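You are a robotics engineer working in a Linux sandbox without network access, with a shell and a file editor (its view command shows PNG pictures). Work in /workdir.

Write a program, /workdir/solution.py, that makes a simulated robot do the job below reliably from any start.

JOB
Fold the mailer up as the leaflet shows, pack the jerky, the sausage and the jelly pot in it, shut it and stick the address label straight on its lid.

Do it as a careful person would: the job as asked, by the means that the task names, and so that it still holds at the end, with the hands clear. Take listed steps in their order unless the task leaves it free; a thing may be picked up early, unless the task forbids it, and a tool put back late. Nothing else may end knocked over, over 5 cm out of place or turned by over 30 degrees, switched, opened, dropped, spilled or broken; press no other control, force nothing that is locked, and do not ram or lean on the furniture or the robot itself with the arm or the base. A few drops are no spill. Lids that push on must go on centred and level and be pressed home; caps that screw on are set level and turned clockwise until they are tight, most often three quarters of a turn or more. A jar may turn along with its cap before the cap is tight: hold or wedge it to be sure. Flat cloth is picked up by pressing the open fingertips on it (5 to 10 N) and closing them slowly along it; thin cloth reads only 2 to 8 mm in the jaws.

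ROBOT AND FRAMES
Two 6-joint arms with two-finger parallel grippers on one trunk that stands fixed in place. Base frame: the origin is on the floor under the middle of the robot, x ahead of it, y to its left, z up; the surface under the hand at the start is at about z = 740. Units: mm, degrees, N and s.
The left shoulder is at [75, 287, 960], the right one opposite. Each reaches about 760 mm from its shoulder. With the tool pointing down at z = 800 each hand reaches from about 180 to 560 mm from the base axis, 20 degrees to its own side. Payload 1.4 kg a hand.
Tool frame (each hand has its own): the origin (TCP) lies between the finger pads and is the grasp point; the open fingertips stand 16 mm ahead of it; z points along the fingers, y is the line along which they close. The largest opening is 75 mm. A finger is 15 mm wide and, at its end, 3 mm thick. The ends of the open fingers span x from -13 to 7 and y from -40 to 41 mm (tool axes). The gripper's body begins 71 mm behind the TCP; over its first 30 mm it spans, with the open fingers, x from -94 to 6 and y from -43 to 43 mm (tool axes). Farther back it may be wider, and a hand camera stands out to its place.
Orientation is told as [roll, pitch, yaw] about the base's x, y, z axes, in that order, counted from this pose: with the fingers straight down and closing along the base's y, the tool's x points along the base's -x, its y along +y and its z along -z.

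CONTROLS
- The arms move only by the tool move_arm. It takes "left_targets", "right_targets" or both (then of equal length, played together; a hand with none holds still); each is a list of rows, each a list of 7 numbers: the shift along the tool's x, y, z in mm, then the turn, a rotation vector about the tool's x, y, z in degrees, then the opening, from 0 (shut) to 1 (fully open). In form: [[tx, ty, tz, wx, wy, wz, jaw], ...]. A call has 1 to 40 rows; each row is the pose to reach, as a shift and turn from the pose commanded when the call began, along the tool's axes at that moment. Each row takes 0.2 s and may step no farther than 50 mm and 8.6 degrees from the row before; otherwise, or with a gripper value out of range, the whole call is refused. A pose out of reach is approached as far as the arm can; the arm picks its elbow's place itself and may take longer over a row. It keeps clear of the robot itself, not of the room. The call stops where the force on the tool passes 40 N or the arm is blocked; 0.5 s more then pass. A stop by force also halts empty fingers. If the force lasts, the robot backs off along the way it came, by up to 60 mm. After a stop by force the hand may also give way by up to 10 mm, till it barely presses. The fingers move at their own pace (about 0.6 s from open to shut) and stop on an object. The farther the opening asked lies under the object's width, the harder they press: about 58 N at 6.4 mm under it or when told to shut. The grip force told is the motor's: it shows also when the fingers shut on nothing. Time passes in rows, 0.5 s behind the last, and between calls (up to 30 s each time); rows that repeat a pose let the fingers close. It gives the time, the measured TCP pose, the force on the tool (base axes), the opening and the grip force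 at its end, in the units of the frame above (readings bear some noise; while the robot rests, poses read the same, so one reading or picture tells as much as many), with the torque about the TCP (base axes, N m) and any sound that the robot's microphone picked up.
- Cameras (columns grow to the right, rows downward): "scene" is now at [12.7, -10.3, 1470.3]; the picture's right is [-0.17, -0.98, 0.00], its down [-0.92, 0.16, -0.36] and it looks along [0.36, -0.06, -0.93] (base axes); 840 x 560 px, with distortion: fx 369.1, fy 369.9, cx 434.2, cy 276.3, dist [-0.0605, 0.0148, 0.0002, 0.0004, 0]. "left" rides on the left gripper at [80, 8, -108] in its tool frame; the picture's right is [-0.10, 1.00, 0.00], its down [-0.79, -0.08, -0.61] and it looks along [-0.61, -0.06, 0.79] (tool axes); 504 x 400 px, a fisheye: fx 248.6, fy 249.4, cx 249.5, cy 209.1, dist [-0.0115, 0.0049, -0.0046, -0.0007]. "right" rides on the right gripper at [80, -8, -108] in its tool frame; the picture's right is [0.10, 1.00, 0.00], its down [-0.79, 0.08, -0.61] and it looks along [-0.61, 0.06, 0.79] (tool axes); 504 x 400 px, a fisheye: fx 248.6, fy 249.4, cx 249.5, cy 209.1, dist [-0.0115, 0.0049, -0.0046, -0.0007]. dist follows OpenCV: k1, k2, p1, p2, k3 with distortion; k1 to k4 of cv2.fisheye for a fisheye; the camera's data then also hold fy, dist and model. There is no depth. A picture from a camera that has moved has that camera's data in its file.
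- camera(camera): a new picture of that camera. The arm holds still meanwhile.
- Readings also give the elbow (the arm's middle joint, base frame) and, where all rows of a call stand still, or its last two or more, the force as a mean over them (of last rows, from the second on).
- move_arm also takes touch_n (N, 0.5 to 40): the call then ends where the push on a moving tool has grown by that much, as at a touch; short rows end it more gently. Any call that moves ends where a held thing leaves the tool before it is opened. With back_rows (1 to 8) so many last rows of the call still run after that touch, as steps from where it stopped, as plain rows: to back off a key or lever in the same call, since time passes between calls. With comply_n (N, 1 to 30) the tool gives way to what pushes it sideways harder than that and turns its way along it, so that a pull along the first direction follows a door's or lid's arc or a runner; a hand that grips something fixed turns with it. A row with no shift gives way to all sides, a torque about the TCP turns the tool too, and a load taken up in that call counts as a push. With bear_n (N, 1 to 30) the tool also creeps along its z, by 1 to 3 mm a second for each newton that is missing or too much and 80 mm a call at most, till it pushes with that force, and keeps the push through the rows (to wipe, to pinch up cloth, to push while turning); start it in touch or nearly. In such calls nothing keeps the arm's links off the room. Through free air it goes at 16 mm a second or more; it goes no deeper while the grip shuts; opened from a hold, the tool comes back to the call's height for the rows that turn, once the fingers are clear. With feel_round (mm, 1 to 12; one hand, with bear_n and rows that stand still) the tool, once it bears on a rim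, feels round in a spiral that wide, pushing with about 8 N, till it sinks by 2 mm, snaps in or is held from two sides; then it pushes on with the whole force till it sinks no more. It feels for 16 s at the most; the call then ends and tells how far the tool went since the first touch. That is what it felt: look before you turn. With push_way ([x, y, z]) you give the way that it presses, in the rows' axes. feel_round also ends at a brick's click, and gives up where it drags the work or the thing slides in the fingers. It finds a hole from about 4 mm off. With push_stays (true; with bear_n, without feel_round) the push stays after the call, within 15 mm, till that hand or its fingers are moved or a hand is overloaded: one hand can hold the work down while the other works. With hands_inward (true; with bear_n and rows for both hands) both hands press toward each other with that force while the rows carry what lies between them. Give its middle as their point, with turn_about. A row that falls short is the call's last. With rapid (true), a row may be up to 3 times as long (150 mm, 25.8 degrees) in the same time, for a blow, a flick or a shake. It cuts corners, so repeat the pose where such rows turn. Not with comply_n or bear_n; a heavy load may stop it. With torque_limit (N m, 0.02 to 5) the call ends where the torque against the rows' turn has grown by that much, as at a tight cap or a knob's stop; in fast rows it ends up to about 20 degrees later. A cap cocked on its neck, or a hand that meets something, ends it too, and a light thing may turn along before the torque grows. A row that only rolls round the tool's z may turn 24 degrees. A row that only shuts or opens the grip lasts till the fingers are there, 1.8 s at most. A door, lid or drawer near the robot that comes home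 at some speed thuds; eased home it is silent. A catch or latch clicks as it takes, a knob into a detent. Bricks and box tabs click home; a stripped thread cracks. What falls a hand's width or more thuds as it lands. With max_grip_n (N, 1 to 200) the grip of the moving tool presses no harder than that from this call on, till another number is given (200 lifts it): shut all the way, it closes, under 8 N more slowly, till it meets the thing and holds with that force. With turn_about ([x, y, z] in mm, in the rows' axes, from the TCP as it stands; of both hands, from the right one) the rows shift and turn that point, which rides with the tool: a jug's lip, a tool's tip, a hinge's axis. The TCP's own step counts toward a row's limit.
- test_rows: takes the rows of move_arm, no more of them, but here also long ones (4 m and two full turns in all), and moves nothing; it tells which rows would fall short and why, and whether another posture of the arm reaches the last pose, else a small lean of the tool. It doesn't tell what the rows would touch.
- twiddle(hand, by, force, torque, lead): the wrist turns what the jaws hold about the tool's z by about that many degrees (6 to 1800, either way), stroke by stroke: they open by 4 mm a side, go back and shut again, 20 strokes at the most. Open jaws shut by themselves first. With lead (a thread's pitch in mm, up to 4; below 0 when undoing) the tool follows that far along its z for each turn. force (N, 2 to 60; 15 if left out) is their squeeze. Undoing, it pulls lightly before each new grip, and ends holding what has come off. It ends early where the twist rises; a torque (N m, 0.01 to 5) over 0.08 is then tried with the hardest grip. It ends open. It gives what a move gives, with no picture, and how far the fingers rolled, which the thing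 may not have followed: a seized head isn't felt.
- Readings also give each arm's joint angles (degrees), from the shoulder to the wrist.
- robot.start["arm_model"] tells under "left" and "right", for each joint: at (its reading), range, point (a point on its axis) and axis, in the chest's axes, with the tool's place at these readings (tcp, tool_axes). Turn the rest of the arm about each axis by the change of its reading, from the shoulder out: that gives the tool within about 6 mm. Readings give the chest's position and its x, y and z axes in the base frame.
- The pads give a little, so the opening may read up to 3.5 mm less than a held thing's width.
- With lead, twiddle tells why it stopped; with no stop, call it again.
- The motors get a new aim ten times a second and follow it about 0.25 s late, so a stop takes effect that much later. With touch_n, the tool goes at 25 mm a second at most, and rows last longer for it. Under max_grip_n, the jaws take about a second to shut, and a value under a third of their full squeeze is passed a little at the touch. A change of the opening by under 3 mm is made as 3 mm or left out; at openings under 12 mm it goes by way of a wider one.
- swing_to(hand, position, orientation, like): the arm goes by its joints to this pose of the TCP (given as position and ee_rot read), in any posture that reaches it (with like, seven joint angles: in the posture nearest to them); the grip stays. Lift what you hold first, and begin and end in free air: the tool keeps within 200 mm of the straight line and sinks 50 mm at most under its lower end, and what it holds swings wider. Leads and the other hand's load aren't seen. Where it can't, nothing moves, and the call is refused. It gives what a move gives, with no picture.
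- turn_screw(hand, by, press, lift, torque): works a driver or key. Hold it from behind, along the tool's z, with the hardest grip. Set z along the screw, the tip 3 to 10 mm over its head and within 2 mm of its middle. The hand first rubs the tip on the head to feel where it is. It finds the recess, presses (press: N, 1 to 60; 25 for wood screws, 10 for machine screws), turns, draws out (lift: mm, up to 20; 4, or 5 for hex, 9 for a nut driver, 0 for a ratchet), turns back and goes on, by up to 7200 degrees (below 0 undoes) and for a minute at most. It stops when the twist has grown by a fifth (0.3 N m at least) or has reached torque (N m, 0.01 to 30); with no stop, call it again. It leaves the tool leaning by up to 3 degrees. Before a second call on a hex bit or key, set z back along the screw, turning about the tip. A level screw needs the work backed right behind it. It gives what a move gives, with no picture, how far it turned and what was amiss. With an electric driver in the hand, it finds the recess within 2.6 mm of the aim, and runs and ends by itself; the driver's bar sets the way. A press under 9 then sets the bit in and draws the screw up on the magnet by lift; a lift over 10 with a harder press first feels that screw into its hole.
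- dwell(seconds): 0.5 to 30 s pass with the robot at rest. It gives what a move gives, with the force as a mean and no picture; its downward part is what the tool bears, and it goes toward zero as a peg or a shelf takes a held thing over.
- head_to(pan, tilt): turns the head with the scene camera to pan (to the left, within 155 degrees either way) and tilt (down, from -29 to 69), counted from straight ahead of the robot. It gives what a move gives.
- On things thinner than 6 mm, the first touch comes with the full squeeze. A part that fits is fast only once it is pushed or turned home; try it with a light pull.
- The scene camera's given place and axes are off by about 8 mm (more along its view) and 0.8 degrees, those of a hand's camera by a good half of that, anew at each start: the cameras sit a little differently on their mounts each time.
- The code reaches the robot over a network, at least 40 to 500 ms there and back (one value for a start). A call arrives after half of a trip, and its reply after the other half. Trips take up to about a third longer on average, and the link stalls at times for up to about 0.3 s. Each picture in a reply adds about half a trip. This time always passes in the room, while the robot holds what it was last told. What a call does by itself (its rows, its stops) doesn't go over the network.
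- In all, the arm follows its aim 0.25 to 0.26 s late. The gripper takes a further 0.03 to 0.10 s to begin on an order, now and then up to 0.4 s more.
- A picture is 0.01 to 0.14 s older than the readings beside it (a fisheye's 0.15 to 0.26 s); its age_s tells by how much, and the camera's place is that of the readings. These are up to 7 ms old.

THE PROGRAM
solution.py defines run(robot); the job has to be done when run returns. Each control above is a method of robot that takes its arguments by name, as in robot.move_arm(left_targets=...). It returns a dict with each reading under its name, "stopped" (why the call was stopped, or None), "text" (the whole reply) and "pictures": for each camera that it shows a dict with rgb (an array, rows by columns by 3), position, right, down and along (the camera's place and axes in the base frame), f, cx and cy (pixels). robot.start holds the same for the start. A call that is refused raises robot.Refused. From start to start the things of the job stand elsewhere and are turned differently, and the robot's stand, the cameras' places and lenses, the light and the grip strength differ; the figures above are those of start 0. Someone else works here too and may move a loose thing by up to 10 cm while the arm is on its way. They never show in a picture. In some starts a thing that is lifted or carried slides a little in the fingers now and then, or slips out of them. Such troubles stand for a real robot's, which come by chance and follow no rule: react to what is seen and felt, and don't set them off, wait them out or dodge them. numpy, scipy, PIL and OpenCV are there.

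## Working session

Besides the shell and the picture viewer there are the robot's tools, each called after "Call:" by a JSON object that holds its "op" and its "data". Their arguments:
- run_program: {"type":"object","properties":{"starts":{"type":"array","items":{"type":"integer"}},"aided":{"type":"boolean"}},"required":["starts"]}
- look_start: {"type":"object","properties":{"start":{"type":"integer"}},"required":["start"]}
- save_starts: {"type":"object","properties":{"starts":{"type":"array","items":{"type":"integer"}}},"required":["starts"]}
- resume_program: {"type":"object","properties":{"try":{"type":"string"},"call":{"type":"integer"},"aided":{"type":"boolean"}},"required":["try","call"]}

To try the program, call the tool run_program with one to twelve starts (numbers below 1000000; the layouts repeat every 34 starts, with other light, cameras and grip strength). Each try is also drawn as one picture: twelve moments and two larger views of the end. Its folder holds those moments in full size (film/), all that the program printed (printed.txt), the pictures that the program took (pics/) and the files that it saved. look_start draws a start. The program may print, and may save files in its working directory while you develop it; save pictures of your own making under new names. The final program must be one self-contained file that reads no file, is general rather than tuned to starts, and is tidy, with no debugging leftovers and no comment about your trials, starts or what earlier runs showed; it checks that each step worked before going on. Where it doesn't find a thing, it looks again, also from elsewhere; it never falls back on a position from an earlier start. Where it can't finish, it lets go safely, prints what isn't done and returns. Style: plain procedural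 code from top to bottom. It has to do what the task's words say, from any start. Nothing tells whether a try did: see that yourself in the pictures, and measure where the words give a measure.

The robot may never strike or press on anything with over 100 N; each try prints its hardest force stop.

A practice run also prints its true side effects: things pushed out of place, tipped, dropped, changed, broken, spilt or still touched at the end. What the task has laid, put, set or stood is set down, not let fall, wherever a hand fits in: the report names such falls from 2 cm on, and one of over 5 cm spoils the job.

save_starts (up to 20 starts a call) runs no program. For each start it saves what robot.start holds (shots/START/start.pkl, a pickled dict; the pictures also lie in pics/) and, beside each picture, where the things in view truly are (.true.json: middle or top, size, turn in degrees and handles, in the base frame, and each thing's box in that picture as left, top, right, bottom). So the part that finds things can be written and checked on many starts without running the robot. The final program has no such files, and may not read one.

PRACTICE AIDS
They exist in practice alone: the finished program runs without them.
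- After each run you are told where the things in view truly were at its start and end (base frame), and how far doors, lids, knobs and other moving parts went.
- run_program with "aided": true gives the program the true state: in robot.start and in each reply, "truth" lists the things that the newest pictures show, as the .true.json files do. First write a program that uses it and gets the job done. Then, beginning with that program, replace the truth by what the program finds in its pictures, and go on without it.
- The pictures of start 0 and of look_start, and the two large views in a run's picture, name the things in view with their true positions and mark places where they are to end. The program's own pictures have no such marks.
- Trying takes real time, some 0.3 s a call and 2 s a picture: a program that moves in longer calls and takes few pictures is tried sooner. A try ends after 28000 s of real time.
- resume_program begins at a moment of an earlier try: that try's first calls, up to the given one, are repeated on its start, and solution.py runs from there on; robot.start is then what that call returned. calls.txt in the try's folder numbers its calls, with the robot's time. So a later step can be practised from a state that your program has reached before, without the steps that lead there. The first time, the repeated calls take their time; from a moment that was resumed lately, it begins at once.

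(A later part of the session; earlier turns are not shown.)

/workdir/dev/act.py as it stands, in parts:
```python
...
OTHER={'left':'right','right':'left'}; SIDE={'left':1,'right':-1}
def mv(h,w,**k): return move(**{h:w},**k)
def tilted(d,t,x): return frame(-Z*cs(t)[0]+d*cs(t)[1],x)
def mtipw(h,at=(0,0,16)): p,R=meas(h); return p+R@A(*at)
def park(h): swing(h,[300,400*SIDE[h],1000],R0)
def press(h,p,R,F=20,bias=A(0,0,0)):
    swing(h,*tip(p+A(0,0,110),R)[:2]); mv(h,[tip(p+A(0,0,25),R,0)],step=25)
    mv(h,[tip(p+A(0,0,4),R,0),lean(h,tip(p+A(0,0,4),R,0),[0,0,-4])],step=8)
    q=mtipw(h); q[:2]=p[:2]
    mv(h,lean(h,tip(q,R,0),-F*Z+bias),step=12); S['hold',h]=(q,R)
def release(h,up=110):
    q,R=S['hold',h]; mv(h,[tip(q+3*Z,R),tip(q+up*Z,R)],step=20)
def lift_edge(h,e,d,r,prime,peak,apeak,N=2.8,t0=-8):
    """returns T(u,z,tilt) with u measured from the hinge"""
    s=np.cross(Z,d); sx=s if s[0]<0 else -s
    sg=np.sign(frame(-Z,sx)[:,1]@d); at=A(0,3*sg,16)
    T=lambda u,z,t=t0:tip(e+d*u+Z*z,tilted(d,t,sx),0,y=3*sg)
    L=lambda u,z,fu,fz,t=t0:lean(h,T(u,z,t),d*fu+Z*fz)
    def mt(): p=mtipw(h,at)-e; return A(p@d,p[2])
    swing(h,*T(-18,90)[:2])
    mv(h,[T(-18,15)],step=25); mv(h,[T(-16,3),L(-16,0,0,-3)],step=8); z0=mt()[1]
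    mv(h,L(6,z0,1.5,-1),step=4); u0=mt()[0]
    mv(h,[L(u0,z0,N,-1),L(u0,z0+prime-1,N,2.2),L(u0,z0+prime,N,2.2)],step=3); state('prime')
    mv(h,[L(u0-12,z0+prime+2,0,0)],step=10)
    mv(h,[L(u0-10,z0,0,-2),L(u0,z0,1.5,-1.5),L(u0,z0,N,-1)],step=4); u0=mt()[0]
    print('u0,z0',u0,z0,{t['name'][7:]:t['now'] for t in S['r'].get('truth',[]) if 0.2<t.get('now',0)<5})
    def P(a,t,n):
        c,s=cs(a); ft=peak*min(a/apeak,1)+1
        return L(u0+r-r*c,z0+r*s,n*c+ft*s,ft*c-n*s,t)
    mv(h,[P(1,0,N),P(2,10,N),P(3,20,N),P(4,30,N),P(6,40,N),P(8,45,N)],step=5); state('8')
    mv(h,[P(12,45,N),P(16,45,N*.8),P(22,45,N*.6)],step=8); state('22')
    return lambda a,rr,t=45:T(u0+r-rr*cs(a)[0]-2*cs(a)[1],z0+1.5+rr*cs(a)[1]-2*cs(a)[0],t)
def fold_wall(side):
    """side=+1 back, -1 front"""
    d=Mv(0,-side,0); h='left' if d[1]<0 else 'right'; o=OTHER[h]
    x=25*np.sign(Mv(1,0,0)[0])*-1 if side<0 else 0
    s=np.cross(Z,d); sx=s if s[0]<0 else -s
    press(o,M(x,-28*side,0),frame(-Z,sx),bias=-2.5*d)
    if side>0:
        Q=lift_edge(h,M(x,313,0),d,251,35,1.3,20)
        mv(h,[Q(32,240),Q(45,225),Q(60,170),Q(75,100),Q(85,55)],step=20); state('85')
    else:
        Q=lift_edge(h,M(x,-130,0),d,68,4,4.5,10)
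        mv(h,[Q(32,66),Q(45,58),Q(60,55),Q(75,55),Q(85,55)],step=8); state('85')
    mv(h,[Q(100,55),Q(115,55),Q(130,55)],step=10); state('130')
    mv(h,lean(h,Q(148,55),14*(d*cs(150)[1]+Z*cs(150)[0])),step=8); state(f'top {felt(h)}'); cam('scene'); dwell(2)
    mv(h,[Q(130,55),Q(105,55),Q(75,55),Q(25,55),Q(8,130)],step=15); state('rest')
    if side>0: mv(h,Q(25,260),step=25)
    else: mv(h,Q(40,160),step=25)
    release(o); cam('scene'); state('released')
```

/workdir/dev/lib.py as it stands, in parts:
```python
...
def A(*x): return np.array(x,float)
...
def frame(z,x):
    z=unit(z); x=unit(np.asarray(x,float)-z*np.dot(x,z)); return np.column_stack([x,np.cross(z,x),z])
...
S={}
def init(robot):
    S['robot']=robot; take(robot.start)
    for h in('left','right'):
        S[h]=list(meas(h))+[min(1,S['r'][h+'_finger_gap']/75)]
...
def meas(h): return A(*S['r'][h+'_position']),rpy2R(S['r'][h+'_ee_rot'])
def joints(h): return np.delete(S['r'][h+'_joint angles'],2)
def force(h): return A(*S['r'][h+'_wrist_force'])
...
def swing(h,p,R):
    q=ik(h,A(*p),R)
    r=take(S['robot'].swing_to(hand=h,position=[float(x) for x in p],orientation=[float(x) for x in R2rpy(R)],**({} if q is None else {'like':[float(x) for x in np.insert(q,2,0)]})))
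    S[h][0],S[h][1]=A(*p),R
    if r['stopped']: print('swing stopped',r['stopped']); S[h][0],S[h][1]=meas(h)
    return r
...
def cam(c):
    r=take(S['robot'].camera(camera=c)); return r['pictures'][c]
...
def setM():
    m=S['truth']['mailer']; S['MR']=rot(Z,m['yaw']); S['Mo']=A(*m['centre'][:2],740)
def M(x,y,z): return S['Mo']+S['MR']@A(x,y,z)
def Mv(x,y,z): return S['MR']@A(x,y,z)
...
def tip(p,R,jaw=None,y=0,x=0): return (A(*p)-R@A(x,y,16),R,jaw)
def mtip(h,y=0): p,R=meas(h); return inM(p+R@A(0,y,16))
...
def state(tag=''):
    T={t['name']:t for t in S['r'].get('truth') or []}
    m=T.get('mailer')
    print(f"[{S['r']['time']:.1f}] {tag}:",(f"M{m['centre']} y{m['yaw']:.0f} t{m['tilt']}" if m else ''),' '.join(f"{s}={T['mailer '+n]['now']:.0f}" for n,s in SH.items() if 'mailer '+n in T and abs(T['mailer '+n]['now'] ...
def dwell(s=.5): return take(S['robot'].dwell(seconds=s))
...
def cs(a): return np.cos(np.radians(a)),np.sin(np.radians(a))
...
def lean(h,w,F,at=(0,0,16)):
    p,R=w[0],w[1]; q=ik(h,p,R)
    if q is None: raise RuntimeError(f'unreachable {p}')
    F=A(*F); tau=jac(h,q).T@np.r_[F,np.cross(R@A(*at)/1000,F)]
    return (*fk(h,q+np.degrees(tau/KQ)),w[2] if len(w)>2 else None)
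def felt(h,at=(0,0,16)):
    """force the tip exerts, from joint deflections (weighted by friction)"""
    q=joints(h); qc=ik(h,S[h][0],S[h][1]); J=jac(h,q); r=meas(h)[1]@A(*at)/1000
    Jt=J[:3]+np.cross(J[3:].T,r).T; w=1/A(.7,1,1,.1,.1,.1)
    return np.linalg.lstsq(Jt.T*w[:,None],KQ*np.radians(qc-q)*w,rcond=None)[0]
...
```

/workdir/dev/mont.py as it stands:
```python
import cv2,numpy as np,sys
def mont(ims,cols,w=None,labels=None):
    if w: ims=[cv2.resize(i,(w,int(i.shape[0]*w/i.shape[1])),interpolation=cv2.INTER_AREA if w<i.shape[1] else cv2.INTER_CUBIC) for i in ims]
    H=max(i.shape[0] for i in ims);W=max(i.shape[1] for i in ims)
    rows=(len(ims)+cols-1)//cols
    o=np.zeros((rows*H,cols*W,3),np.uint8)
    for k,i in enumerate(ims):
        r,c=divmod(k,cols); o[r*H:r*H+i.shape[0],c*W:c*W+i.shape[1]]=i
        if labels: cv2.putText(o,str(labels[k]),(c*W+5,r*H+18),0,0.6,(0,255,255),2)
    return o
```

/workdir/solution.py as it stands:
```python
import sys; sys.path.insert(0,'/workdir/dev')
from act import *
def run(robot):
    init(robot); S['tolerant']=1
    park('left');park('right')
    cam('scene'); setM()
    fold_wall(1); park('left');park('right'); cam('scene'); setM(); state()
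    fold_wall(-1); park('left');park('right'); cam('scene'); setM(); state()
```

```bash
cd /workdir
python3 - <<'E'
s=open('dev/act.py').read()
i=s.index('def fold_wall')
s=s[:i]+'''def fold_wall(side):
    """side=+1 back, -1 front"""
    d=Mv(0,-side,0); h='left' if d[1]<0 else 'right'; o=OTHER[h]
    x=25*np.sign(Mv(1,0,0)[0]) if side<0 else 0
    s=np.cross(Z,d); sx=s if s[0]<0 else -s
    press(o,M(x,-25*side,0),tilted(-d,0 if side>0 else 35,sx),bias=-2.5*d)
    if side>0:
        Q=lift_edge(h,M(x,313,0),d,251,35,1.3,20)
        mv(h,[Q(32,240),Q(44,232,50),Q(59,172,55)],step=20); state('59')
        mv(h,[Q(45,99,55),Q(30,55,55)],step=15); state('low')
        mv(h,[Q(45,52,55),Q(60,52,50),Q(75,55),Q(85,55)],step=10); state('85')
    else:
        Q=lift_edge(h,M(x,-130,0),d,68,4,4.5,10)
        mv(h,[Q(32,66),Q(45,58),Q(60,55),Q(75,55),Q(85,55)],step=8); state('85')
    mv(h,[Q(100,55),Q(115,55),Q(130,55)],step=10); state('130')
    mv(h,lean(h,Q(148,55),14*(d*cs(150)[1]+Z*cs(150)[0])),step=8); state(f'top {felt(h)}'); cam('scene'); dwell(2)
    mv(h,[Q(130,55),Q(105,55),Q(75,55),Q(25,55)]+[Q(8,130)]*(side>0),step=15); state('rest')
    if side>0: mv(h,Q(25,260),step=25)
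    else: mv(h,Q(50,160),step=25)
    release(o); cam('scene'); state('released')
'''
open('dev/act.py','w').write(s)
E
sed -i 's/fold_wall(1)/fold_wall(9)/; s/fold_wall(-1)/fold_wall(1)/; s/fold_wall(9)/fold_wall(-1)/' solution.py
```

```text
(no output)
```

Call:
{"op": "run_program", "data": {"starts": [4], "aided": true}}

```text
start 4: the program ran to its end; ended at 96 s after 55 calls; force stops 0; side effects: none; picture: runs/028_start4/film.png
truly, at the start (base frame, mm): mailer middle [367.0, 103.0, 741.0], turned -165.0 degrees; jerky middle [301.0, 339.0, 750.0], turned 35.0 degrees; mailer inside top [368.0, 99.0, 743.0], turned -165.0 degrees; sausage middle [457.0, 437.0, 758.0], turned 39.0 degrees; jelly pot middle [333.0, 439.0, 759.0], turned 72.0 degrees; address label middle [386.0, -324.0, 815.0], turned -109.0 degrees; label feeder middle [425.0, -337.0, 777.0], turned -109.0 degrees; mailer front wall middle [343.0, 195.0, 741.0], turned to 0.0 degrees (shut 90.0, open 0.0); mailer left front ear middle [465.0, 226.0, 741.0], turned to -0.0 degrees (shut 90.0, open 0.0); mailer right front ear middle [223.0, 163.0, 741.0], turned to -0.0 degrees (shut 90.0, open 0.0); mailer tuck flap middle [438.0, -169.0, 741.0], turned to -0.0 degrees (shut 90.0, open 0.0); mailer right lid wing middle [304.0, -111.0, 741.0], turned to 0.0 degrees (shut 90.0, open 0.0); mailer left outer wall middle [499.0, 137.0, 741.0], turned to 0.0 degrees (shut 90.0, open 0.0); mailer right outer wall middle [236.0, 69.0, 741.0], turned to -0.0 degrees (shut 90.0, open 0.0); mailer left wall top middle [535.0, 146.0, 741.0], turned to 0.0 degrees (shut 90.0, open 0.0); mailer right wall top middle [200.0, 59.0, 741.0], turned to -0.0 degrees (shut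 90.0, open 0.0)
truly, at the end (base frame, mm): mailer middle [367.0, 109.0, 741.0], turned -166.0 degrees; jerky middle [301.0, 339.0, 750.0], turned 35.0 degrees; mailer inside top [368.0, 105.0, 743.0], turned -166.0 degrees; sausage middle [457.0, 437.0, 758.0], turned 39.0 degrees; jelly pot middle [333.0, 439.0, 759.0], turned 72.0 degrees; address label middle [387.0, -324.0, 815.0], turned -109.0 degrees; label feeder middle [426.0, -338.0, 777.0], turned -109.0 degrees; mailer front wall middle [343.0, 202.0, 743.0], turned to 2.5 degrees (shut 90.0, open 0.0); mailer left front ear middle [464.0, 232.0, 743.0], turned to -0.0 degrees (shut 90.0, open 0.0); mailer right front ear middle [222.0, 169.0, 743.0], turned to -0.0 degrees (shut 90.0, open 0.0); mailer tuck flap middle [412.0, -67.0, 917.0], turned to 1.1 degrees (shut 90.0, open 0.0); mailer right lid wing middle [291.0, -59.0, 835.0], turned to -0.0 degrees (shut 90.0, open 0.0); mailer left outer wall middle [498.0, 142.0, 742.0], turned to 0.0 degrees (shut 90.0, open 0.0); mailer right outer wall middle [236.0, 75.0, 742.0], turned to 0.0 degrees (shut 90.0, open 0.0); mailer lid middle [403.0, -31.0, 834.0], turned to 31.6 degrees (shut 90.0, open 0.0); mailer left wall top middle [535.0, 152.0, 742.0], turned to -0.0 degrees (shut 90.0, open 0.0)
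truly, parts that move: mailer front wall turns from 90 (shut) to 0 (open) degrees: 0 at the start, 0 to 15.8 on the way, 2.5 at the end; mailer left front ear turns from 90 (shut) to 0 (open) degrees: -0 at the start, -0 to -0 on the way, -0 at the end; mailer right front ear turns from 90 (shut) to 0 (open) degrees: -0 at the start, -0 to -0 on the way, -0 at the end; mailer tuck flap turns from 90 (shut) to 0 (open) degrees: -0 at the start, -0 to 3.4 on the way, 1.1 at the end; mailer right lid wing turns from 90 (shut) to 0 (open) degrees: 0 at the start, 0 to 0 on the way, -0 at the end; mailer left outer wall turns from 90 (shut) to 0 (open) degrees: 0 at the start, 0 to 0 on the way, 0 at the end; mailer right outer wall turns from 90 (shut) to 0 (open) degrees: -0 at the start, -0 to -0 on the way, 0 at the end; mailer left wall top turns from 90 (shut) to 0 (open) degrees: 0 at the start, 0 to 0 on the way, -0 at the end
[16.6] prime: M[367.0, 103.0, 741.0] y-165 t0 F=2
u0,z0 3.6308356635248877 -1.259087400808312 {'front wall': 1.2}
[23.3] 8: M[367.0, 103.0, 742.0] y-165 t0 F=16
[24.5] 22: M[367.0, 103.0, 741.0] y-165 t0 F=2
[27.1] 85: M[367.0, 103.0, 741.0] y-165 t0 F=2
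[28.9] 130: M[367.0, 103.0, 741.0] y-165 t0 F=2
[30.8] top [ 0.2 -0.9 -1.2]: M[367.0, 103.0, 741.0] y-165 t0 F=2
[36.4] rest: M[367.0, 103.0, 741.0] y-165 t0 F=2
[41.1] released: M[367.0, 103.0, 741.0] y-165 t0 F=2
[43.8] : M[367.0, 103.0, 741.0] y-165 t0 F=2
[59.5] prime: M[367.0, 103.0, 741.0] y-165 t0 F=2 B=5 lid=4 tf=1
u0,z0 0.6862695812555802 -0.3590874008083347 {'tuck flap': 0.9, 'front wall': 2.4}
[68.2] 8: M[368.0, 103.0, 741.0] y-165 t0 F=2 B=4 lid=6 tf=2
[70.8] 22: M[367.0, 103.0, 741.0] y-165 t0 F=2 B=13 lid=11 tf=3
[73.3] 59: M[368.0, 103.0, 741.0] y-165 t0 F=2 B=27 lid=45 tf=1
[75.9] low: M[367.0, 104.0, 741.0] y-165 t0 F=2 B=17 lid=46 tf=1
[77.9] 85: M[367.0, 107.0, 741.0] y-165 t0 F=2 B=40 lid=36
[79.8] 130: M[367.0, 107.0, 741.0] y-165 t0 F=2 B=79 lid=26
[82.0] top [ -4.   13.2 -10.9]: M[367.0, 109.0, 741.0] y-166 t0 F=2 B=71 lid=30
[89.2] rest: M[367.0, 109.0, 741.0] y-166 t0 F=2 B=34 lid=32 tf=1
[93.3] released: M[367.0, 109.0, 741.0] y-166 t0 F=2 B=34 lid=32 tf=1
[96.2] : M[367.0, 109.0, 741.0] y-166 t0 F=2 lid=32 tf=1
```

```bash
cd /workdir; python3 dev/v.py -c scene -n 4 -w 700 -k 2 --crop 180,60,620,340
```

```text
/workdir/runs/028_start4 000s 003s 024s 030s 033s 058s 064s 067s
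```

View /workdir/dev/a.png

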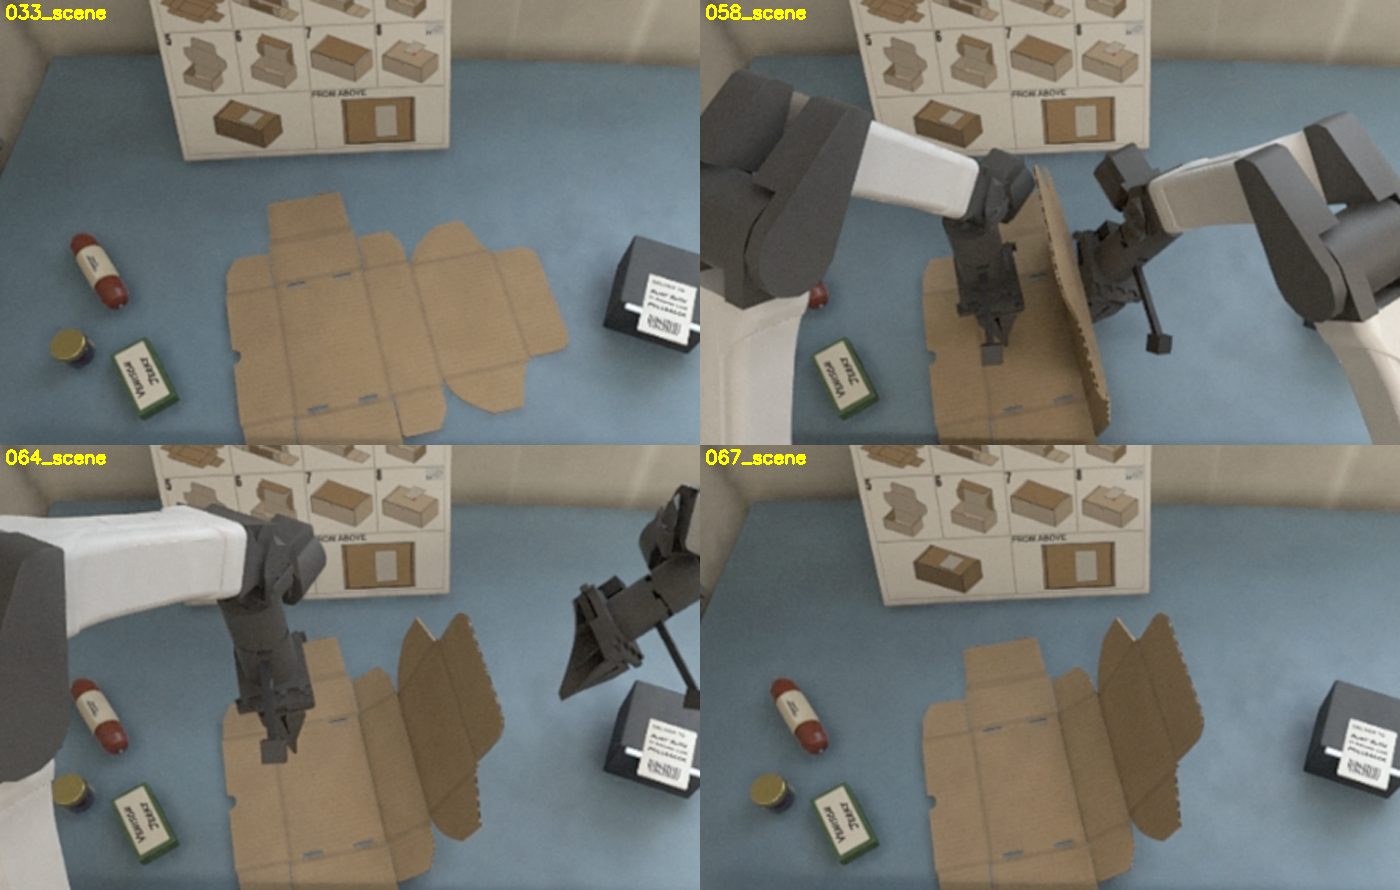

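```bash
cd /workdir; python3 - <<'E'
s=open('dev/act.py').read()
i=s.index('def lift_edge')
s=s[:i]+'''def hook_edge(h,e,d,r,prime,peak,apeak,N=2.8,N2=4.5,t0=-8,tries=4):
    s=np.cross(Z,d); sx=s if s[0]<0 else -s
    sg=np.sign(frame(-Z,sx)[:,1]@d); at=A(0,3*sg,16)
    T=lambda u,z,t=t0:tip(e+d*u+Z*z,tilted(d,t,sx),0,y=3*sg)
    L=lambda u,z,fu,fz,t=t0:lean(h,T(u,z,t),d*fu+Z*fz)
    def mt(): p=mtipw(h,at)-e; return A(p@d,p[2])
    swing(h,*T(-18,90)[:2])
    mv(h,[T(-18,15)],step=25); mv(h,[T(-16,3),L(-16,0,0,-3)],step=8); z0=mt()[1]
    mv(h,L(6,z0,1.5,-1),step=4); u0=mt()[0]
    mv(h,[L(u0,z0,N,-1),L(u0,z0+prime-1,N,2.2),L(u0,z0+prime,N,2.2)],step=3)
    mv(h,[L(u0-12,z0+prime+2,0,0)],step=10)
    def P(a,t,n):
        c,s=cs(a); ft=peak*min(a/apeak,1)+1
        return L(u0+r-r*c,z0+r*s,n*c+ft*s,ft*c-n*s,t)
    for k in range(tries):
        mv(h,[L(u0-10,z0,0,-2),L(u0,z0,1.5,-1.5),L(u0,z0,N,-1)],step=4); u0=mt()[0]
        print('u0,z0',A(u0,z0),{t['name'][7:]:t['now'] for t in S['r'].get('truth',[]) if 0.2<t.get('now',0)<15})
        mv(h,[P(1,0,N),P(2,10,N),P(3,20,N),P(4,30,N),P(6,40,N2),P(8,45,N2)],step=5); state(f'8 {mt()}')
        mv(h,[P(12,45,N2),P(16,45,N2),P(20,45,N2)],step=8); u,z=mt()-A(u0+r,z0); f=felt(h,at); state(f'20 r={np.hypot(u,z):.0f} a={np.degrees(np.arctan2(z,-u)):.0f} f={A(f@d,f[2])}')
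        if np.linalg.norm(f)>2.5: break
        mv(h,[T(u0+r*.06,z0+r*.4+8,45),T(u0-20,z0+r*.3+8,20),T(u0-16,z0+8)],step=15)
    return lambda a,rr,t=45:T(u0+r-rr*cs(a)[0]-2*cs(a)[1],z0+1.5+rr*cs(a)[1]-2*cs(a)[0],t)
def fold_wall(side):
    """side=+1 back, -1 front"""
    d=Mv(0,-side,0); h='left' if d[1]<0 else 'right'; o=OTHER[h]
    x=25*np.sign(Mv(1,0,0)[0]) if side<0 else 0
    s=np.cross(Z,d); sx=s if s[0]<0 else -s
    press(o,M(x,-25*side,0),tilted(-d,0 if side>0 else 35,sx),bias=-2.5*d)
    if side>0:
        Q=hook_edge(h,M(x,313,0),d,251,35,1.3,20,N2=2.8)
        mv(h,[Q(32,240),Q(44,232,50),Q(59,172,55)],step=20); state('59')
        mv(h,[Q(47,105,55),Q(60,98,55),Q(80,98,50),Q(100,98,45)],step=15); state('high')
        mv(h,[Q(70,100,50),Q(40,105,55),Q(14,85,55),Q(20,50,55)],step=15); state('low')
        mv(h,[Q(45,48,55),Q(60,50,50),Q(75,52),Q(85,55)],step=10); state('85')
    else:
        Q=hook_edge(h,M(x,-130,0),d,68,4,4.5,10)
        F=lambda a,rr,n:lean(h,Q(a,rr),4*(d*cs(a)[1]+Z*cs(a)[0])+n*(d*cs(a)[0]-Z*cs(a)[1]))
        mv(h,[F(30,66,3),F(45,58,1),F(60,54,0),F(75,54,0),F(85,54,0)],step=8); state('85')
    mv(h,[Q(100,55),Q(115,55),Q(130,55)],step=10); state('130')
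    mv(h,lean(h,Q(148,55),14*(d*cs(150)[1]+Z*cs(150)[0])),step=8); state(f'top {felt(h)}'); cam('scene'); dwell(2)
    mv(h,[Q(130,55),Q(105,55),Q(75,55),Q(25,55)]+[Q(8,130)]*(side>0),step=15); state('rest')
    if side>0: mv(h,Q(25,260),step=25)
    else: mv(h,Q(50,160),step=25)
    release(o); cam('scene'); state('released')
'''
open('dev/act.py','w').write(s)
E
```

```text
(no output)
```

Call:
{"op": "run_program", "data": {"starts": [4], "aided": true}}

```text
start 4: the program ran to its end; ended at 100 s after 56 calls; force stops 0; side effects: none; picture: runs/029_start4/film.png
truly, at the start (base frame, mm): mailer middle [367.0, 103.0, 741.0], turned -165.0 degrees; jerky middle [301.0, 339.0, 750.0], turned 35.0 degrees; mailer inside top [368.0, 99.0, 743.0], turned -165.0 degrees; sausage middle [457.0, 437.0, 758.0], turned 39.0 degrees; jelly pot middle [333.0, 439.0, 759.0], turned 72.0 degrees; address label middle [386.0, -324.0, 815.0], turned -109.0 degrees; label feeder middle [425.0, -337.0, 777.0], turned -109.0 degrees; mailer front wall middle [343.0, 195.0, 741.0], turned to 0.0 degrees (shut 90.0, open 0.0); mailer left front ear middle [465.0, 226.0, 741.0], turned to -0.0 degrees (shut 90.0, open 0.0); mailer right front ear middle [223.0, 163.0, 741.0], turned to -0.0 degrees (shut 90.0, open 0.0); mailer tuck flap middle [438.0, -169.0, 741.0], turned to -0.0 degrees (shut 90.0, open 0.0); mailer right lid wing middle [304.0, -111.0, 741.0], turned to 0.0 degrees (shut 90.0, open 0.0); mailer left outer wall middle [499.0, 137.0, 741.0], turned to 0.0 degrees (shut 90.0, open 0.0); mailer right outer wall middle [236.0, 69.0, 741.0], turned to -0.0 degrees (shut 90.0, open 0.0); mailer left wall top middle [535.0, 146.0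, 741.0], turned to 0.0 degrees (shut 90.0, open 0.0); mailer right wall top middle [200.0, 59.0, 741.0], turned to -0.0 degrees (shut 90.0, open 0.0)
truly, at the end (base frame, mm): mailer middle [367.0, 104.0, 741.0], turned -165.0 degrees; jerky middle [301.0, 339.0, 750.0], turned 35.0 degrees; mailer inside top [368.0, 100.0, 743.0], turned -165.0 degrees; sausage middle [457.0, 437.0, 758.0], turned 39.0 degrees; jelly pot middle [333.0, 439.0, 759.0], turned 72.0 degrees; address label middle [386.0, -324.0, 815.0], turned -109.0 degrees; label feeder middle [425.0, -337.0, 777.0], turned -109.0 degrees; mailer front wall middle [350.0, 170.0, 775.0], turned to 79.0 degrees (shut 90.0, open 0.0); mailer left front ear middle [471.0, 202.0, 774.0], turned to -0.9 degrees (shut 90.0, open 0.0); mailer tuck flap middle [417.0, -86.0, 913.0], turned to 0.8 degrees (shut 90.0, open 0.0); mailer right front ear middle [229.0, 139.0, 774.0], turned to -0.9 degrees (shut 90.0, open 0.0); mailer right lid wing middle [293.0, -67.0, 837.0], turned to -0.0 degrees (shut 90.0, open 0.0); mailer lid middle [404.0, -38.0, 837.0], turned to 15.0 degrees (shut 90.0, open 0.0); mailer left outer wall middle [499.0, 138.0, 742.0], turned to 0.0 degrees (shut 90.0, open 0.0); mailer right outer wall middle [236.0, 70.0, 742.0], turned to 0.0 degrees (shut 90.0, open 0.0); mailer left wall top middle [535.0, 148.0, 742.0], turned to -0.0 degrees (shut 90.0, open 0.0)
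truly, parts that move: mailer front wall turns from 90 (shut) to 0 (open) degrees: 0 at the start, 0 to 141.5 on the way, 79 at the end; mailer left front ear turns from 90 (shut) to 0 (open) degrees: -0 at the start, -13.6 to -0 on the way, -0.9 at the end; mailer right front ear turns from 90 (shut) to 0 (open) degrees: -0 at the start, -13.6 to -0 on the way, -0.9 at the end; mailer tuck flap turns from 90 (shut) to 0 (open) degrees: -0 at the start, -0 to 3.3 on the way, 0.8 at the end; mailer right lid wing turns from 90 (shut) to 0 (open) degrees: 0 at the start, 0 to 0 on the way, -0 at the end; mailer left outer wall turns from 90 (shut) to 0 (open) degrees: 0 at the start, 0 to 0 on the way, 0 at the end; mailer right outer wall turns from 90 (shut) to 0 (open) degrees: -0 at the start, -0 to -0 on the way, 0 at the end; mailer left wall top turns from 90 (shut) to 0 (open) degrees: 0 at the start, 0 to 0 on the way, -0 at the end
u0,z0 [ 3.9 -1.3] {'front wall': 1.2}
[23.3] 8 [ 5.7 11.4]: M[367.0, 103.0, 742.0] y-165 t0 F=15
[24.5] 20 r=66 a=23 f=[5.4 3.3]: M[367.0, 103.0, 742.0] y-165 t0 F=26
[26.9] 85: M[367.0, 103.0, 741.0] y-165 t0 F=84
[28.6] 130: M[367.0, 103.0, 741.0] y-165 t0 F=118
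[30.2] top [  1.8  -7.1 -11.8]: M[367.0, 103.0, 741.0] y-165 t0 F=141 lfe=-11 rfe=-11
[35.8] rest: M[367.0, 103.0, 741.0] y-165 t0 F=79 lfe=-1 rfe=-1
[40.5] released: M[367.0, 103.0, 741.0] y-165 t0 F=79 lfe=-1 rfe=-1
[43.2] : M[367.0, 103.0, 741.0] y-165 t0 F=79 lfe=-1 rfe=-1
u0,z0 [ 0.8 -0.3] {'tuck flap': 0.8}
[67.8] 8 [ 8.1 43. ]: M[368.0, 103.0, 741.0] y-165 t0 F=79 B=4 lfe=-1 rfe=-1 lid=6 tf=2
[70.3] 20 r=247 a=21 f=[2.4 1.1]: M[368.0, 103.0, 741.0] y-165 t0 F=79 B=11 lfe=-1 rfe=-1 lid=10 tf=3
[72.7] 59: M[368.0, 103.0, 741.0] y-165 t0 F=79 B=30 lfe=-1 rfe=-1 lid=40 tf=1
[76.0] high: M[368.0, 103.0, 741.0] y-165 t0 F=79 B=85 lfe=-1 rfe=-1 lid=17 lw=-1 tf=1
[79.7] low: M[368.0, 103.0, 741.0] y-165 t0 F=79 B=38 lfe=-1 rfe=-1 lid=18 lw=-1
[81.9] 85: M[368.0, 103.0, 741.0] y-165 t0 F=79 B=65 lfe=-1 rfe=-1 lid=17 lw=-1
[83.7] 130: M[368.0, 103.0, 741.0] y-165 t0 F=79 B=93 lfe=-1 rfe=-1 lid=4 lw=-1
[86.0] top [ -4.   14.5 -11.7]: M[367.0, 104.0, 741.0] y-165 t0 F=79 B=74 lfe=-1 rfe=-1 lid=15
[93.3] rest: M[367.0, 104.0, 741.0] y-165 t0 F=79 B=41 lfe=-1 rfe=-1 lid=15 lw=-1 tf=1
[97.3] released: M[367.0, 104.0, 741.0] y-165 t0 F=79 B=41 lfe=-1 rfe=-1 lid=15 tf=1
[100.2] : M[367.0, 104.0, 741.0] y-165 t0 F=79 lfe=-1 rfe=-1 lid=15 tf=1
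```

```bash
cd /workdir; python3 dev/v.py -c scene -n 6 -w 470 -k 3 --crop 180,60,620,340
```

```text
/workdir/runs/029_start4 000s 003s 024s 030s 033s 059s 065s 068s
```

View /workdir/dev/a.png

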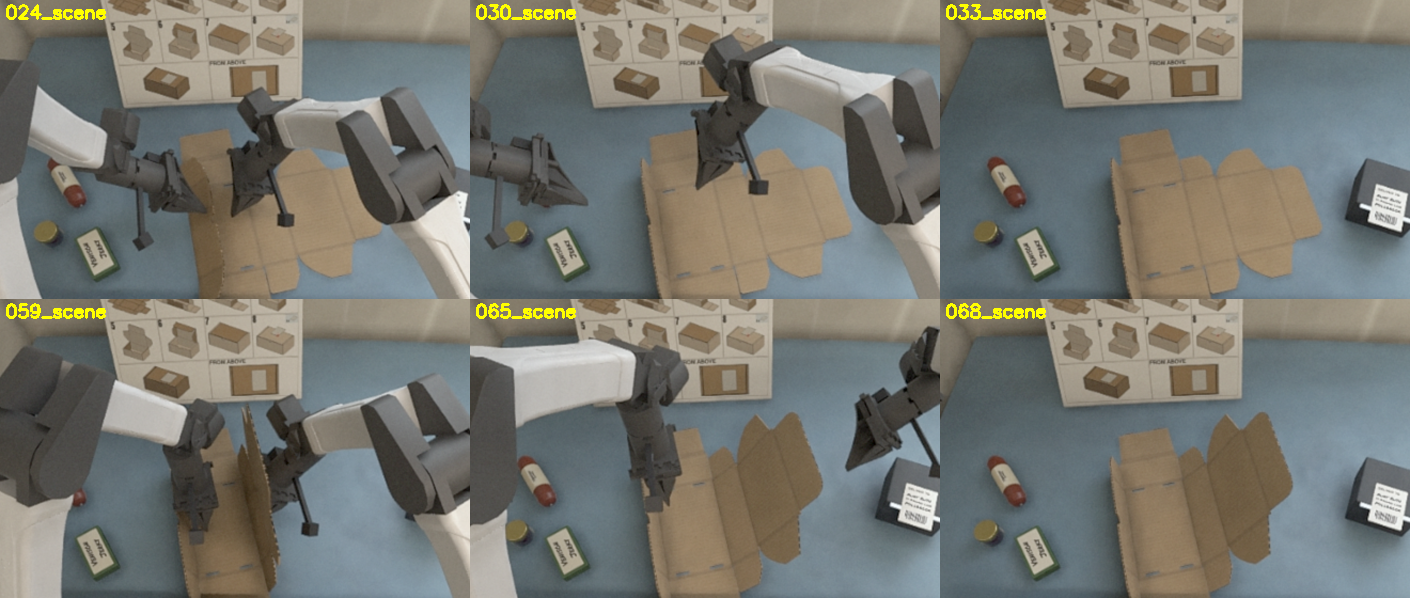

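```bash
cd /workdir; grep -n "86.0\|83.7\|81.9\|79.7" runs/029_start4/calls.txt; cat > solution.py <<'E'
import sys; sys.path.insert(0,'/workdir/dev')
from act import *
def run(robot):
    init(robot); S['tolerant']=1
    cam('scene'); setM(); state()
    print(mtip('right'),mtip('left'),joints('right'),force('right'),S['r']['right_moment'],force('left'),S['MR'].T@meas('right')[1])
    cam('right'); cam('left')
E
```

```text
44:44 79.7 s move_arm
45:45 81.9 s move_arm
46:46 83.7 s move_arm
47:47 86.0 s move_arm
```

Call:
{"op": "resume_program", "data": {"try": "runs/029_start4", "call": 47, "aided": true}}

```text
start 4: the program ran to its end; ended at 87 s after 3 calls; force stops 0; side effects: parcel box is still touched; parcel box back is still touched; parcel box lid is still touched; picture: runs/030_start4/film.png
truly, at the start (base frame, mm): mailer middle [367.0, 103.0, 741.0], turned -165.0 degrees; jerky middle [301.0, 339.0, 750.0], turned 35.0 degrees; mailer inside top [368.0, 99.0, 743.0], turned -165.0 degrees; sausage middle [457.0, 437.0, 758.0], turned 39.0 degrees; jelly pot middle [333.0, 439.0, 759.0], turned 72.0 degrees; address label middle [386.0, -324.0, 815.0], turned -109.0 degrees; label feeder middle [425.0, -337.0, 777.0], turned -109.0 degrees; mailer front wall middle [343.0, 195.0, 741.0], turned to 0.0 degrees (shut 90.0, open 0.0); mailer left front ear middle [465.0, 226.0, 741.0], turned to -0.0 degrees (shut 90.0, open 0.0); mailer right front ear middle [223.0, 163.0, 741.0], turned to -0.0 degrees (shut 90.0, open 0.0); mailer tuck flap middle [438.0, -169.0, 741.0], turned to -0.0 degrees (shut 90.0, open 0.0); mailer right lid wing middle [304.0, -111.0, 741.0], turned to 0.0 degrees (shut 90.0, open 0.0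); mailer left outer wall middle [499.0, 137.0, 741.0], turned to 0.0 degrees (shut 90.0, open 0.0); mailer right outer wall middle [236.0, 69.0, 741.0], turned to -0.0 degrees (shut 90.0, open 0.0); mailer left wall top middle [535.0, 146.0, 741.0], turned to 0.0 degrees (shut 90.0, open 0.0); mailer right wall top middle [200.0, 59.0, 741.0], turned to -0.0 degrees (shut 90.0, open 0.0)
truly, at the end (base frame, mm): mailer middle [367.0, 104.0, 741.0], turned -165.0 degrees; jerky middle [301.0, 339.0, 750.0], turned 35.0 degrees; mailer inside top [368.0, 100.0, 743.0], turned -165.0 degrees; sausage middle [457.0, 437.0, 758.0], turned 39.0 degrees; jelly pot middle [333.0, 439.0, 759.0], turned 72.0 degrees; mailer back wall middle [385.0, 36.0, 775.0], turned to 74.3 degrees (shut 90.0, open 0.0); mailer front wall middle [350.0, 170.0, 775.0], turned to 79.1 degrees (shut 90.0, open 0.0); mailer lid middle [387.0, 26.0, 868.0], turned to 15.2 degrees (shut 90.0, open 0.0); mailer right back ear middle [264.0, 5.0, 773.0], turned to -0.0 degrees (shut 90.0, open 0.0); mailer left back ear middle [506.0, 67.0, 773.0], turned to -0.0 degrees (shut 90.0, open 0.0); mailer right front ear middle [229.0, 139.0, 774.0], turned to -0.9 degrees (shut 90.0, open 0.0); mailer left outer wall middle [498.0, 138.0, 742.0], turned to 0.0 degrees (shut 90.0, open 0.0); mailer right outer wall middle [236.0, 70.0, 742.0], turned to 0.0 degrees (shut 90.0, open 0.0); mailer right lid wing middle [276.0, -3.0, 868.0], turned to -0.0 degrees (shut 90.0, open 0.0); mailer left lid wing middle [499.0, 54.0, 868.0], turned to -1.3 degrees (shut 90.0, open 0.0); mailer left wall top middle [535.0, 148.0, 742.0], turned to -0.0 degrees (shut 90.0, open 0.0)
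truly, parts that move: mailer front wall turns from 90 (shut) to 0 (open) degrees: 0 at the start, 0 to 141.5 on the way, 79.1 at the end; mailer left front ear turns from 90 (shut) to 0 (open) degrees: -0 at the start, -13.6 to -0 on the way, -0.9 at the end; mailer right front ear turns from 90 (shut) to 0 (open) degrees: -0 at the start, -13.6 to -0 on the way, -0.9 at the end; mailer tuck flap turns from 90 (shut) to 0 (open) degrees: -0 at the start, -0 to 3.3 on the way, 1 at the end; mailer right lid wing turns from 90 (shut) to 0 (open) degrees: 0 at the start, 0 to 0 on the way, -0 at the end; mailer left outer wall turns from 90 (shut) to 0 (open) degrees: 0 at the start, 0 to 0 on the way, 0 at the end; mailer right outer wall turns from 90 (shut) to 0 (open) degrees: -0 at the start, -0 to -0 on the way, 0 at the end; mailer left wall top turns from 90 (shut) to 0 (open) degrees: 0 at the start, 0 to 0 on the way, -0 at the end
[86.0] : M[367.0, 104.0, 741.0] y-165 t0 F=79 B=74 lfe=-1 rfe=-1 lid=15
[ 2.3 61.7  0.4] [  0.2 -24.6   0.1] [32.8 56.6 82.4 28.  56.6 24.5] [  3.4 -15.7  11.5] [0.06, -0.04, 0.1] [-1.3  2.7 18.6] [[ 1.  -0.  -0. ]
 [-0.  -0.8 -0.6]
 [ 0.   0.6 -0.8]]
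```

```bash
cd /workdir; python3 dev/v.py -n 2 -w 600 -k 2
```

```text
/workdir/runs/030_start4 063s 064r 065l
```

View /workdir/dev/a.png

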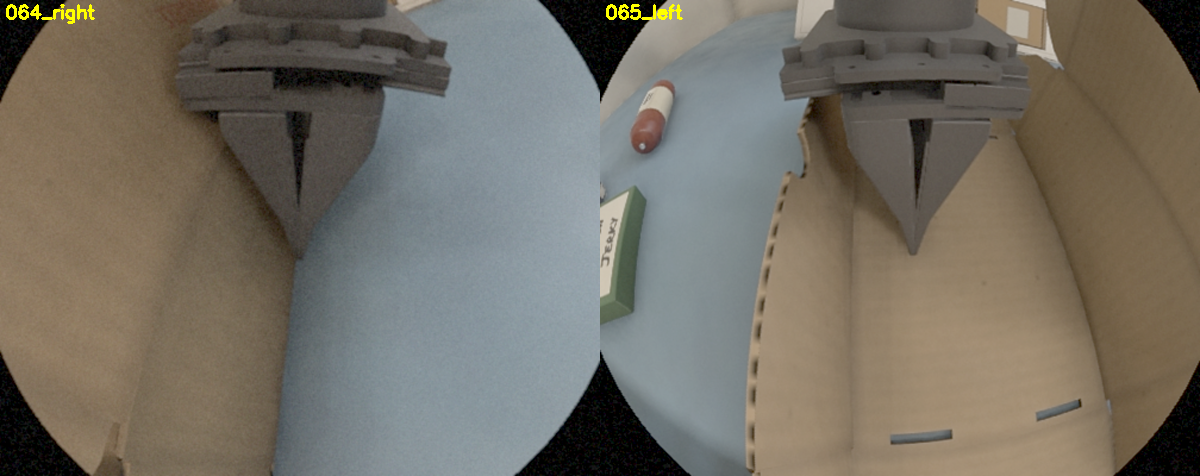

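```bash
cd /workdir
python3 - <<'E'
s=open('dev/act.py').read()
i=s.index('def fold_wall')
s=s[:i]+'''def fold_wall(side):
    """side=+1 back, -1 front"""
    d=Mv(0,-side,0); h='left' if d[1]<0 else 'right'; o=OTHER[h]
    x=25*np.sign(Mv(1,0,0)[0]) if side<0 else 0
    s=np.cross(Z,d); sx=s if s[0]<0 else -s
    press(o,M(x,-25*side,0),tilted(-d,0 if side>0 else 35,sx),bias=-2.5*d)
    F=lambda a,rr,f,n=0,t=45:lean(h,Q(a,rr,t),f*(d*cs(a)[1]+Z*cs(a)[0])+n*(d*cs(a)[0]-Z*cs(a)[1]))
    if side>0:
        Q=hook_edge(h,M(x,313,0),d,251,35,1.3,20,N2=2.8)
        mv(h,[F(32,240,1.5,1),F(44,232,1.5,0,50),F(59,172,1.5,0,55)],step=20); state(f'59 {mtip(h)}')
        mv(h,[F(47,105,2.5,0,55),F(60,95,3,0,55),F(80,90,3,0,50),F(100,90,3)],step=15); state(f'high {mtip(h)}')
        mv(h,[Q(70,100,50),Q(40,105,55),Q(14,85,55),Q(20,55,55)],step=15); state(f'low {mtip(h)}')
        mv(h,[F(35,54,1,0,55),F(60,54,3,0,50),F(85,55,5)],step=10); state(f'85 {mtip(h)}')
    else:
        Q=hook_edge(h,M(x,-130,0),d,68,4,4.5,10)
        mv(h,[F(30,66,4,3),F(45,58,4,1),F(60,54,4.5),F(75,54,4.5),F(85,54,4.5)],step=8); state('85')
    f=5+2*(side>0)
    mv(h,[F(100,55,f),F(115,55,f),F(130,55,f)],step=10); state(f'130 {mtip(h)}')
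    mv(h,F(150,55,f+10),step=8); state(f'top {mtip(h)} {felt(h)}'); cam('scene'); dwell(2)
    mv(h,[F(130,55,4),F(105,55,2),Q(75,55),Q(25,55)]+[Q(8,130)]*(side>0),step=15); state('rest')
    if side>0: mv(h,Q(25,260),step=25)
    else: mv(h,Q(50,160),step=25)
    release(o); cam('scene'); state('released')
'''
open('dev/act.py','w').write(s)
E
grep -n "43.2" runs/029_start4/calls.txt
cat > solution.py <<'E'
import sys; sys.path.insert(0,'/workdir/dev')
from act import *
def run(robot):
    init(robot); S['tolerant']=1
    cam('scene'); setM()
    fold_wall(1); park('left');park('right'); cam('scene'); setM(); state()
E
```

```text
27:27 43.2 s swing_to
```

Call:
{"op": "resume_program", "data": {"try": "runs/029_start4", "call": 27, "aided": true}}

```text
start 4: the program ran to its end; ended at 101 s after 29 calls; force stops 0; side effects: none; picture: runs/031_start4/film.png
truly, at the start (base frame, mm): mailer middle [367.0, 103.0, 741.0], turned -165.0 degrees; jerky middle [301.0, 339.0, 750.0], turned 35.0 degrees; mailer inside top [368.0, 99.0, 743.0], turned -165.0 degrees; sausage middle [457.0, 437.0, 758.0], turned 39.0 degrees; jelly pot middle [333.0, 439.0, 759.0], turned 72.0 degrees; address label middle [386.0, -324.0, 815.0], turned -109.0 degrees; label feeder middle [425.0, -337.0, 777.0], turned -109.0 degrees; mailer front wall middle [343.0, 195.0, 741.0], turned to 0.0 degrees (shut 90.0, open 0.0); mailer left front ear middle [465.0, 226.0, 741.0], turned to -0.0 degrees (shut 90.0, open 0.0); mailer right front ear middle [223.0, 163.0, 741.0], turned to -0.0 degrees (shut 90.0, open 0.0); mailer tuck flap middle [438.0, -169.0, 741.0], turned to -0.0 degrees (shut 90.0, open 0.0); mailer right lid wing middle [304.0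, -111.0, 741.0], turned to 0.0 degrees (shut 90.0, open 0.0); mailer left outer wall middle [499.0, 137.0, 741.0], turned to 0.0 degrees (shut 90.0, open 0.0); mailer right outer wall middle [236.0, 69.0, 741.0], turned to -0.0 degrees (shut 90.0, open 0.0); mailer left wall top middle [535.0, 146.0, 741.0], turned to 0.0 degrees (shut 90.0, open 0.0); mailer right wall top middle [200.0, 59.0, 741.0], turned to -0.0 degrees (shut 90.0, open 0.0)
truly, at the end (base frame, mm): mailer middle [367.0, 108.0, 741.0], turned -167.0 degrees; jerky middle [301.0, 339.0, 750.0], turned 35.0 degrees; mailer inside top [368.0, 104.0, 743.0], turned -167.0 degrees; sausage middle [457.0, 437.0, 758.0], turned 39.0 degrees; jelly pot middle [333.0, 439.0, 759.0], turned 72.0 degrees; address label middle [386.0, -324.0, 815.0], turned -109.0 degrees; label feeder middle [425.0, -337.0, 777.0], turned -109.0 degrees; mailer front wall middle [352.0, 175.0, 775.0], turned to 78.8 degrees (shut 90.0, open 0.0); mailer left front ear middle [473.0, 203.0, 774.0], turned to -0.9 degrees (shut 90.0, open 0.0); mailer right front ear middle [230.0, 146.0, 774.0], turned to -0.9 degrees (shut 90.0, open 0.0); mailer tuck flap middle [409.0, -71.0, 922.0], turned to -1.1 degrees (shut 90.0, open 0.0); mailer right lid wing middle [286.0, -54.0, 843.0], turned to -0.0 degrees (shut 90.0, open 0.0); mailer left outer wall middle [499.0, 139.0, 742.0], turned to 0.0 degrees (shut 90.0, open 0.0); mailer right outer wall middle [235.0, 78.0, 742.0], turned to 0.0 degrees (shut 90.0, open 0.0); mailer lid middle [399.0, -27.0, 843.0], turned to 15.2 degrees (shut 90.0, open 0.0); mailer left wall top middle [536.0, 148.0, 742.0], turned to -0.0 degrees (shut 90.0, open 0.0)
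truly, parts that move: mailer front wall turns from 90 (shut) to 0 (open) degrees: 0 at the start, 0 to 141.5 on the way, 78.8 at the end; mailer left front ear turns from 90 (shut) to 0 (open) degrees: -0 at the start, -13.6 to -0 on the way, -0.9 at the end; mailer right front ear turns from 90 (shut) to 0 (open) degrees: -0 at the start, -13.6 to -0 on the way, -0.9 at the end; mailer tuck flap turns from 90 (shut) to 0 (open) degrees: -0 at the start, -13.1 to 3.3 on the way, -1.1 at the end; mailer right lid wing turns from 90 (shut) to 0 (open) degrees: 0 at the start, 0 to 0 on the way, -0 at the end; mailer left outer wall turns from 90 (shut) to 0 (open) degrees: 0 at the start, 0 to 0 on the way, 0 at the end; mailer right outer wall turns from 90 (shut) to 0 (open) degrees: -0 at the start, -0 to 0.1 on the way, 0 at the end; mailer left wall top turns from 90 (shut) to 0 (open) degrees: 0 at the start, 0 to 0 on the way, -0 at the end
u0,z0 [ 0.5 -0.5] {'tuck flap': 0.8}
[67.8] 8 [ 8.2 42.7]: M[368.0, 103.0, 741.0] y-165 t0 F=79 B=4 lfe=-1 rfe=-1 lid=6 tf=2
[70.2] 20 r=247 a=21 f=[2.3 1.2]: M[368.0, 103.0, 741.0] y-165 t0 F=79 B=11 lfe=-1 rfe=-1 lid=10 tf=3
[72.9] 59 [ -2.1 155.9 151.2]: M[368.0, 103.0, 741.0] y-165 t0 F=79 B=33 lfe=-1 rfe=-1 lid=40 tf=1
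   * the left forearm leant on something, up to 12 N 
[76.1] high [ 0.9 74.4 86.8]: M[367.0, 108.0, 741.0] y-167 t0 F=79 B=35 lfe=-1 rfe=-1 lid=95 tf=-13
   * the left forearm leant on something, up to 5 N 
[80.0] low [ -2.6 121.5  14.2]: M[367.0, 108.0, 741.0] y-167 t0 F=79 B=15 lfe=-1 rfe=-1 lid=48
[82.6] 85 [-0.9 72.5 49.3]: M[367.0, 108.0, 741.0] y-167 t0 F=79 B=73 lfe=-1 rfe=-1 lid=39
[84.5] 130 [ 1.9 50.5 26.1]: M[367.0, 108.0, 741.0] y-167 t0 F=79 B=103 lfe=-1 rfe=-1 lid=-10
[86.7] top [ 8.1 56.2 -0.2] [ -3.7  15.3 -14.6]: M[367.0, 108.0, 741.0] y-167 t0 F=79 B=74 lfe=-1 rfe=-1 lid=16
[94.1] rest: M[367.0, 108.0, 741.0] y-167 t0 F=79 B=46 lfe=-1 rfe=-1 lid=15 lw=-1 tf=-1
[98.2] released: M[367.0, 108.0, 741.0] y-167 t0 F=79 B=46 lfe=-1 rfe=-1 lid=15 tf=-1
[101.1] : M[367.0, 108.0, 741.0] y-167 t0 F=79 lfe=-1 rfe=-1 lid=15 tf=-1
```

```bash
cd /workdir; python3 dev/v.py -c scene -n 3 -w 470 -k 3 --crop 180,60,620,340
```

```text
/workdir/runs/031_start4 036s 063s 069s 072s
```

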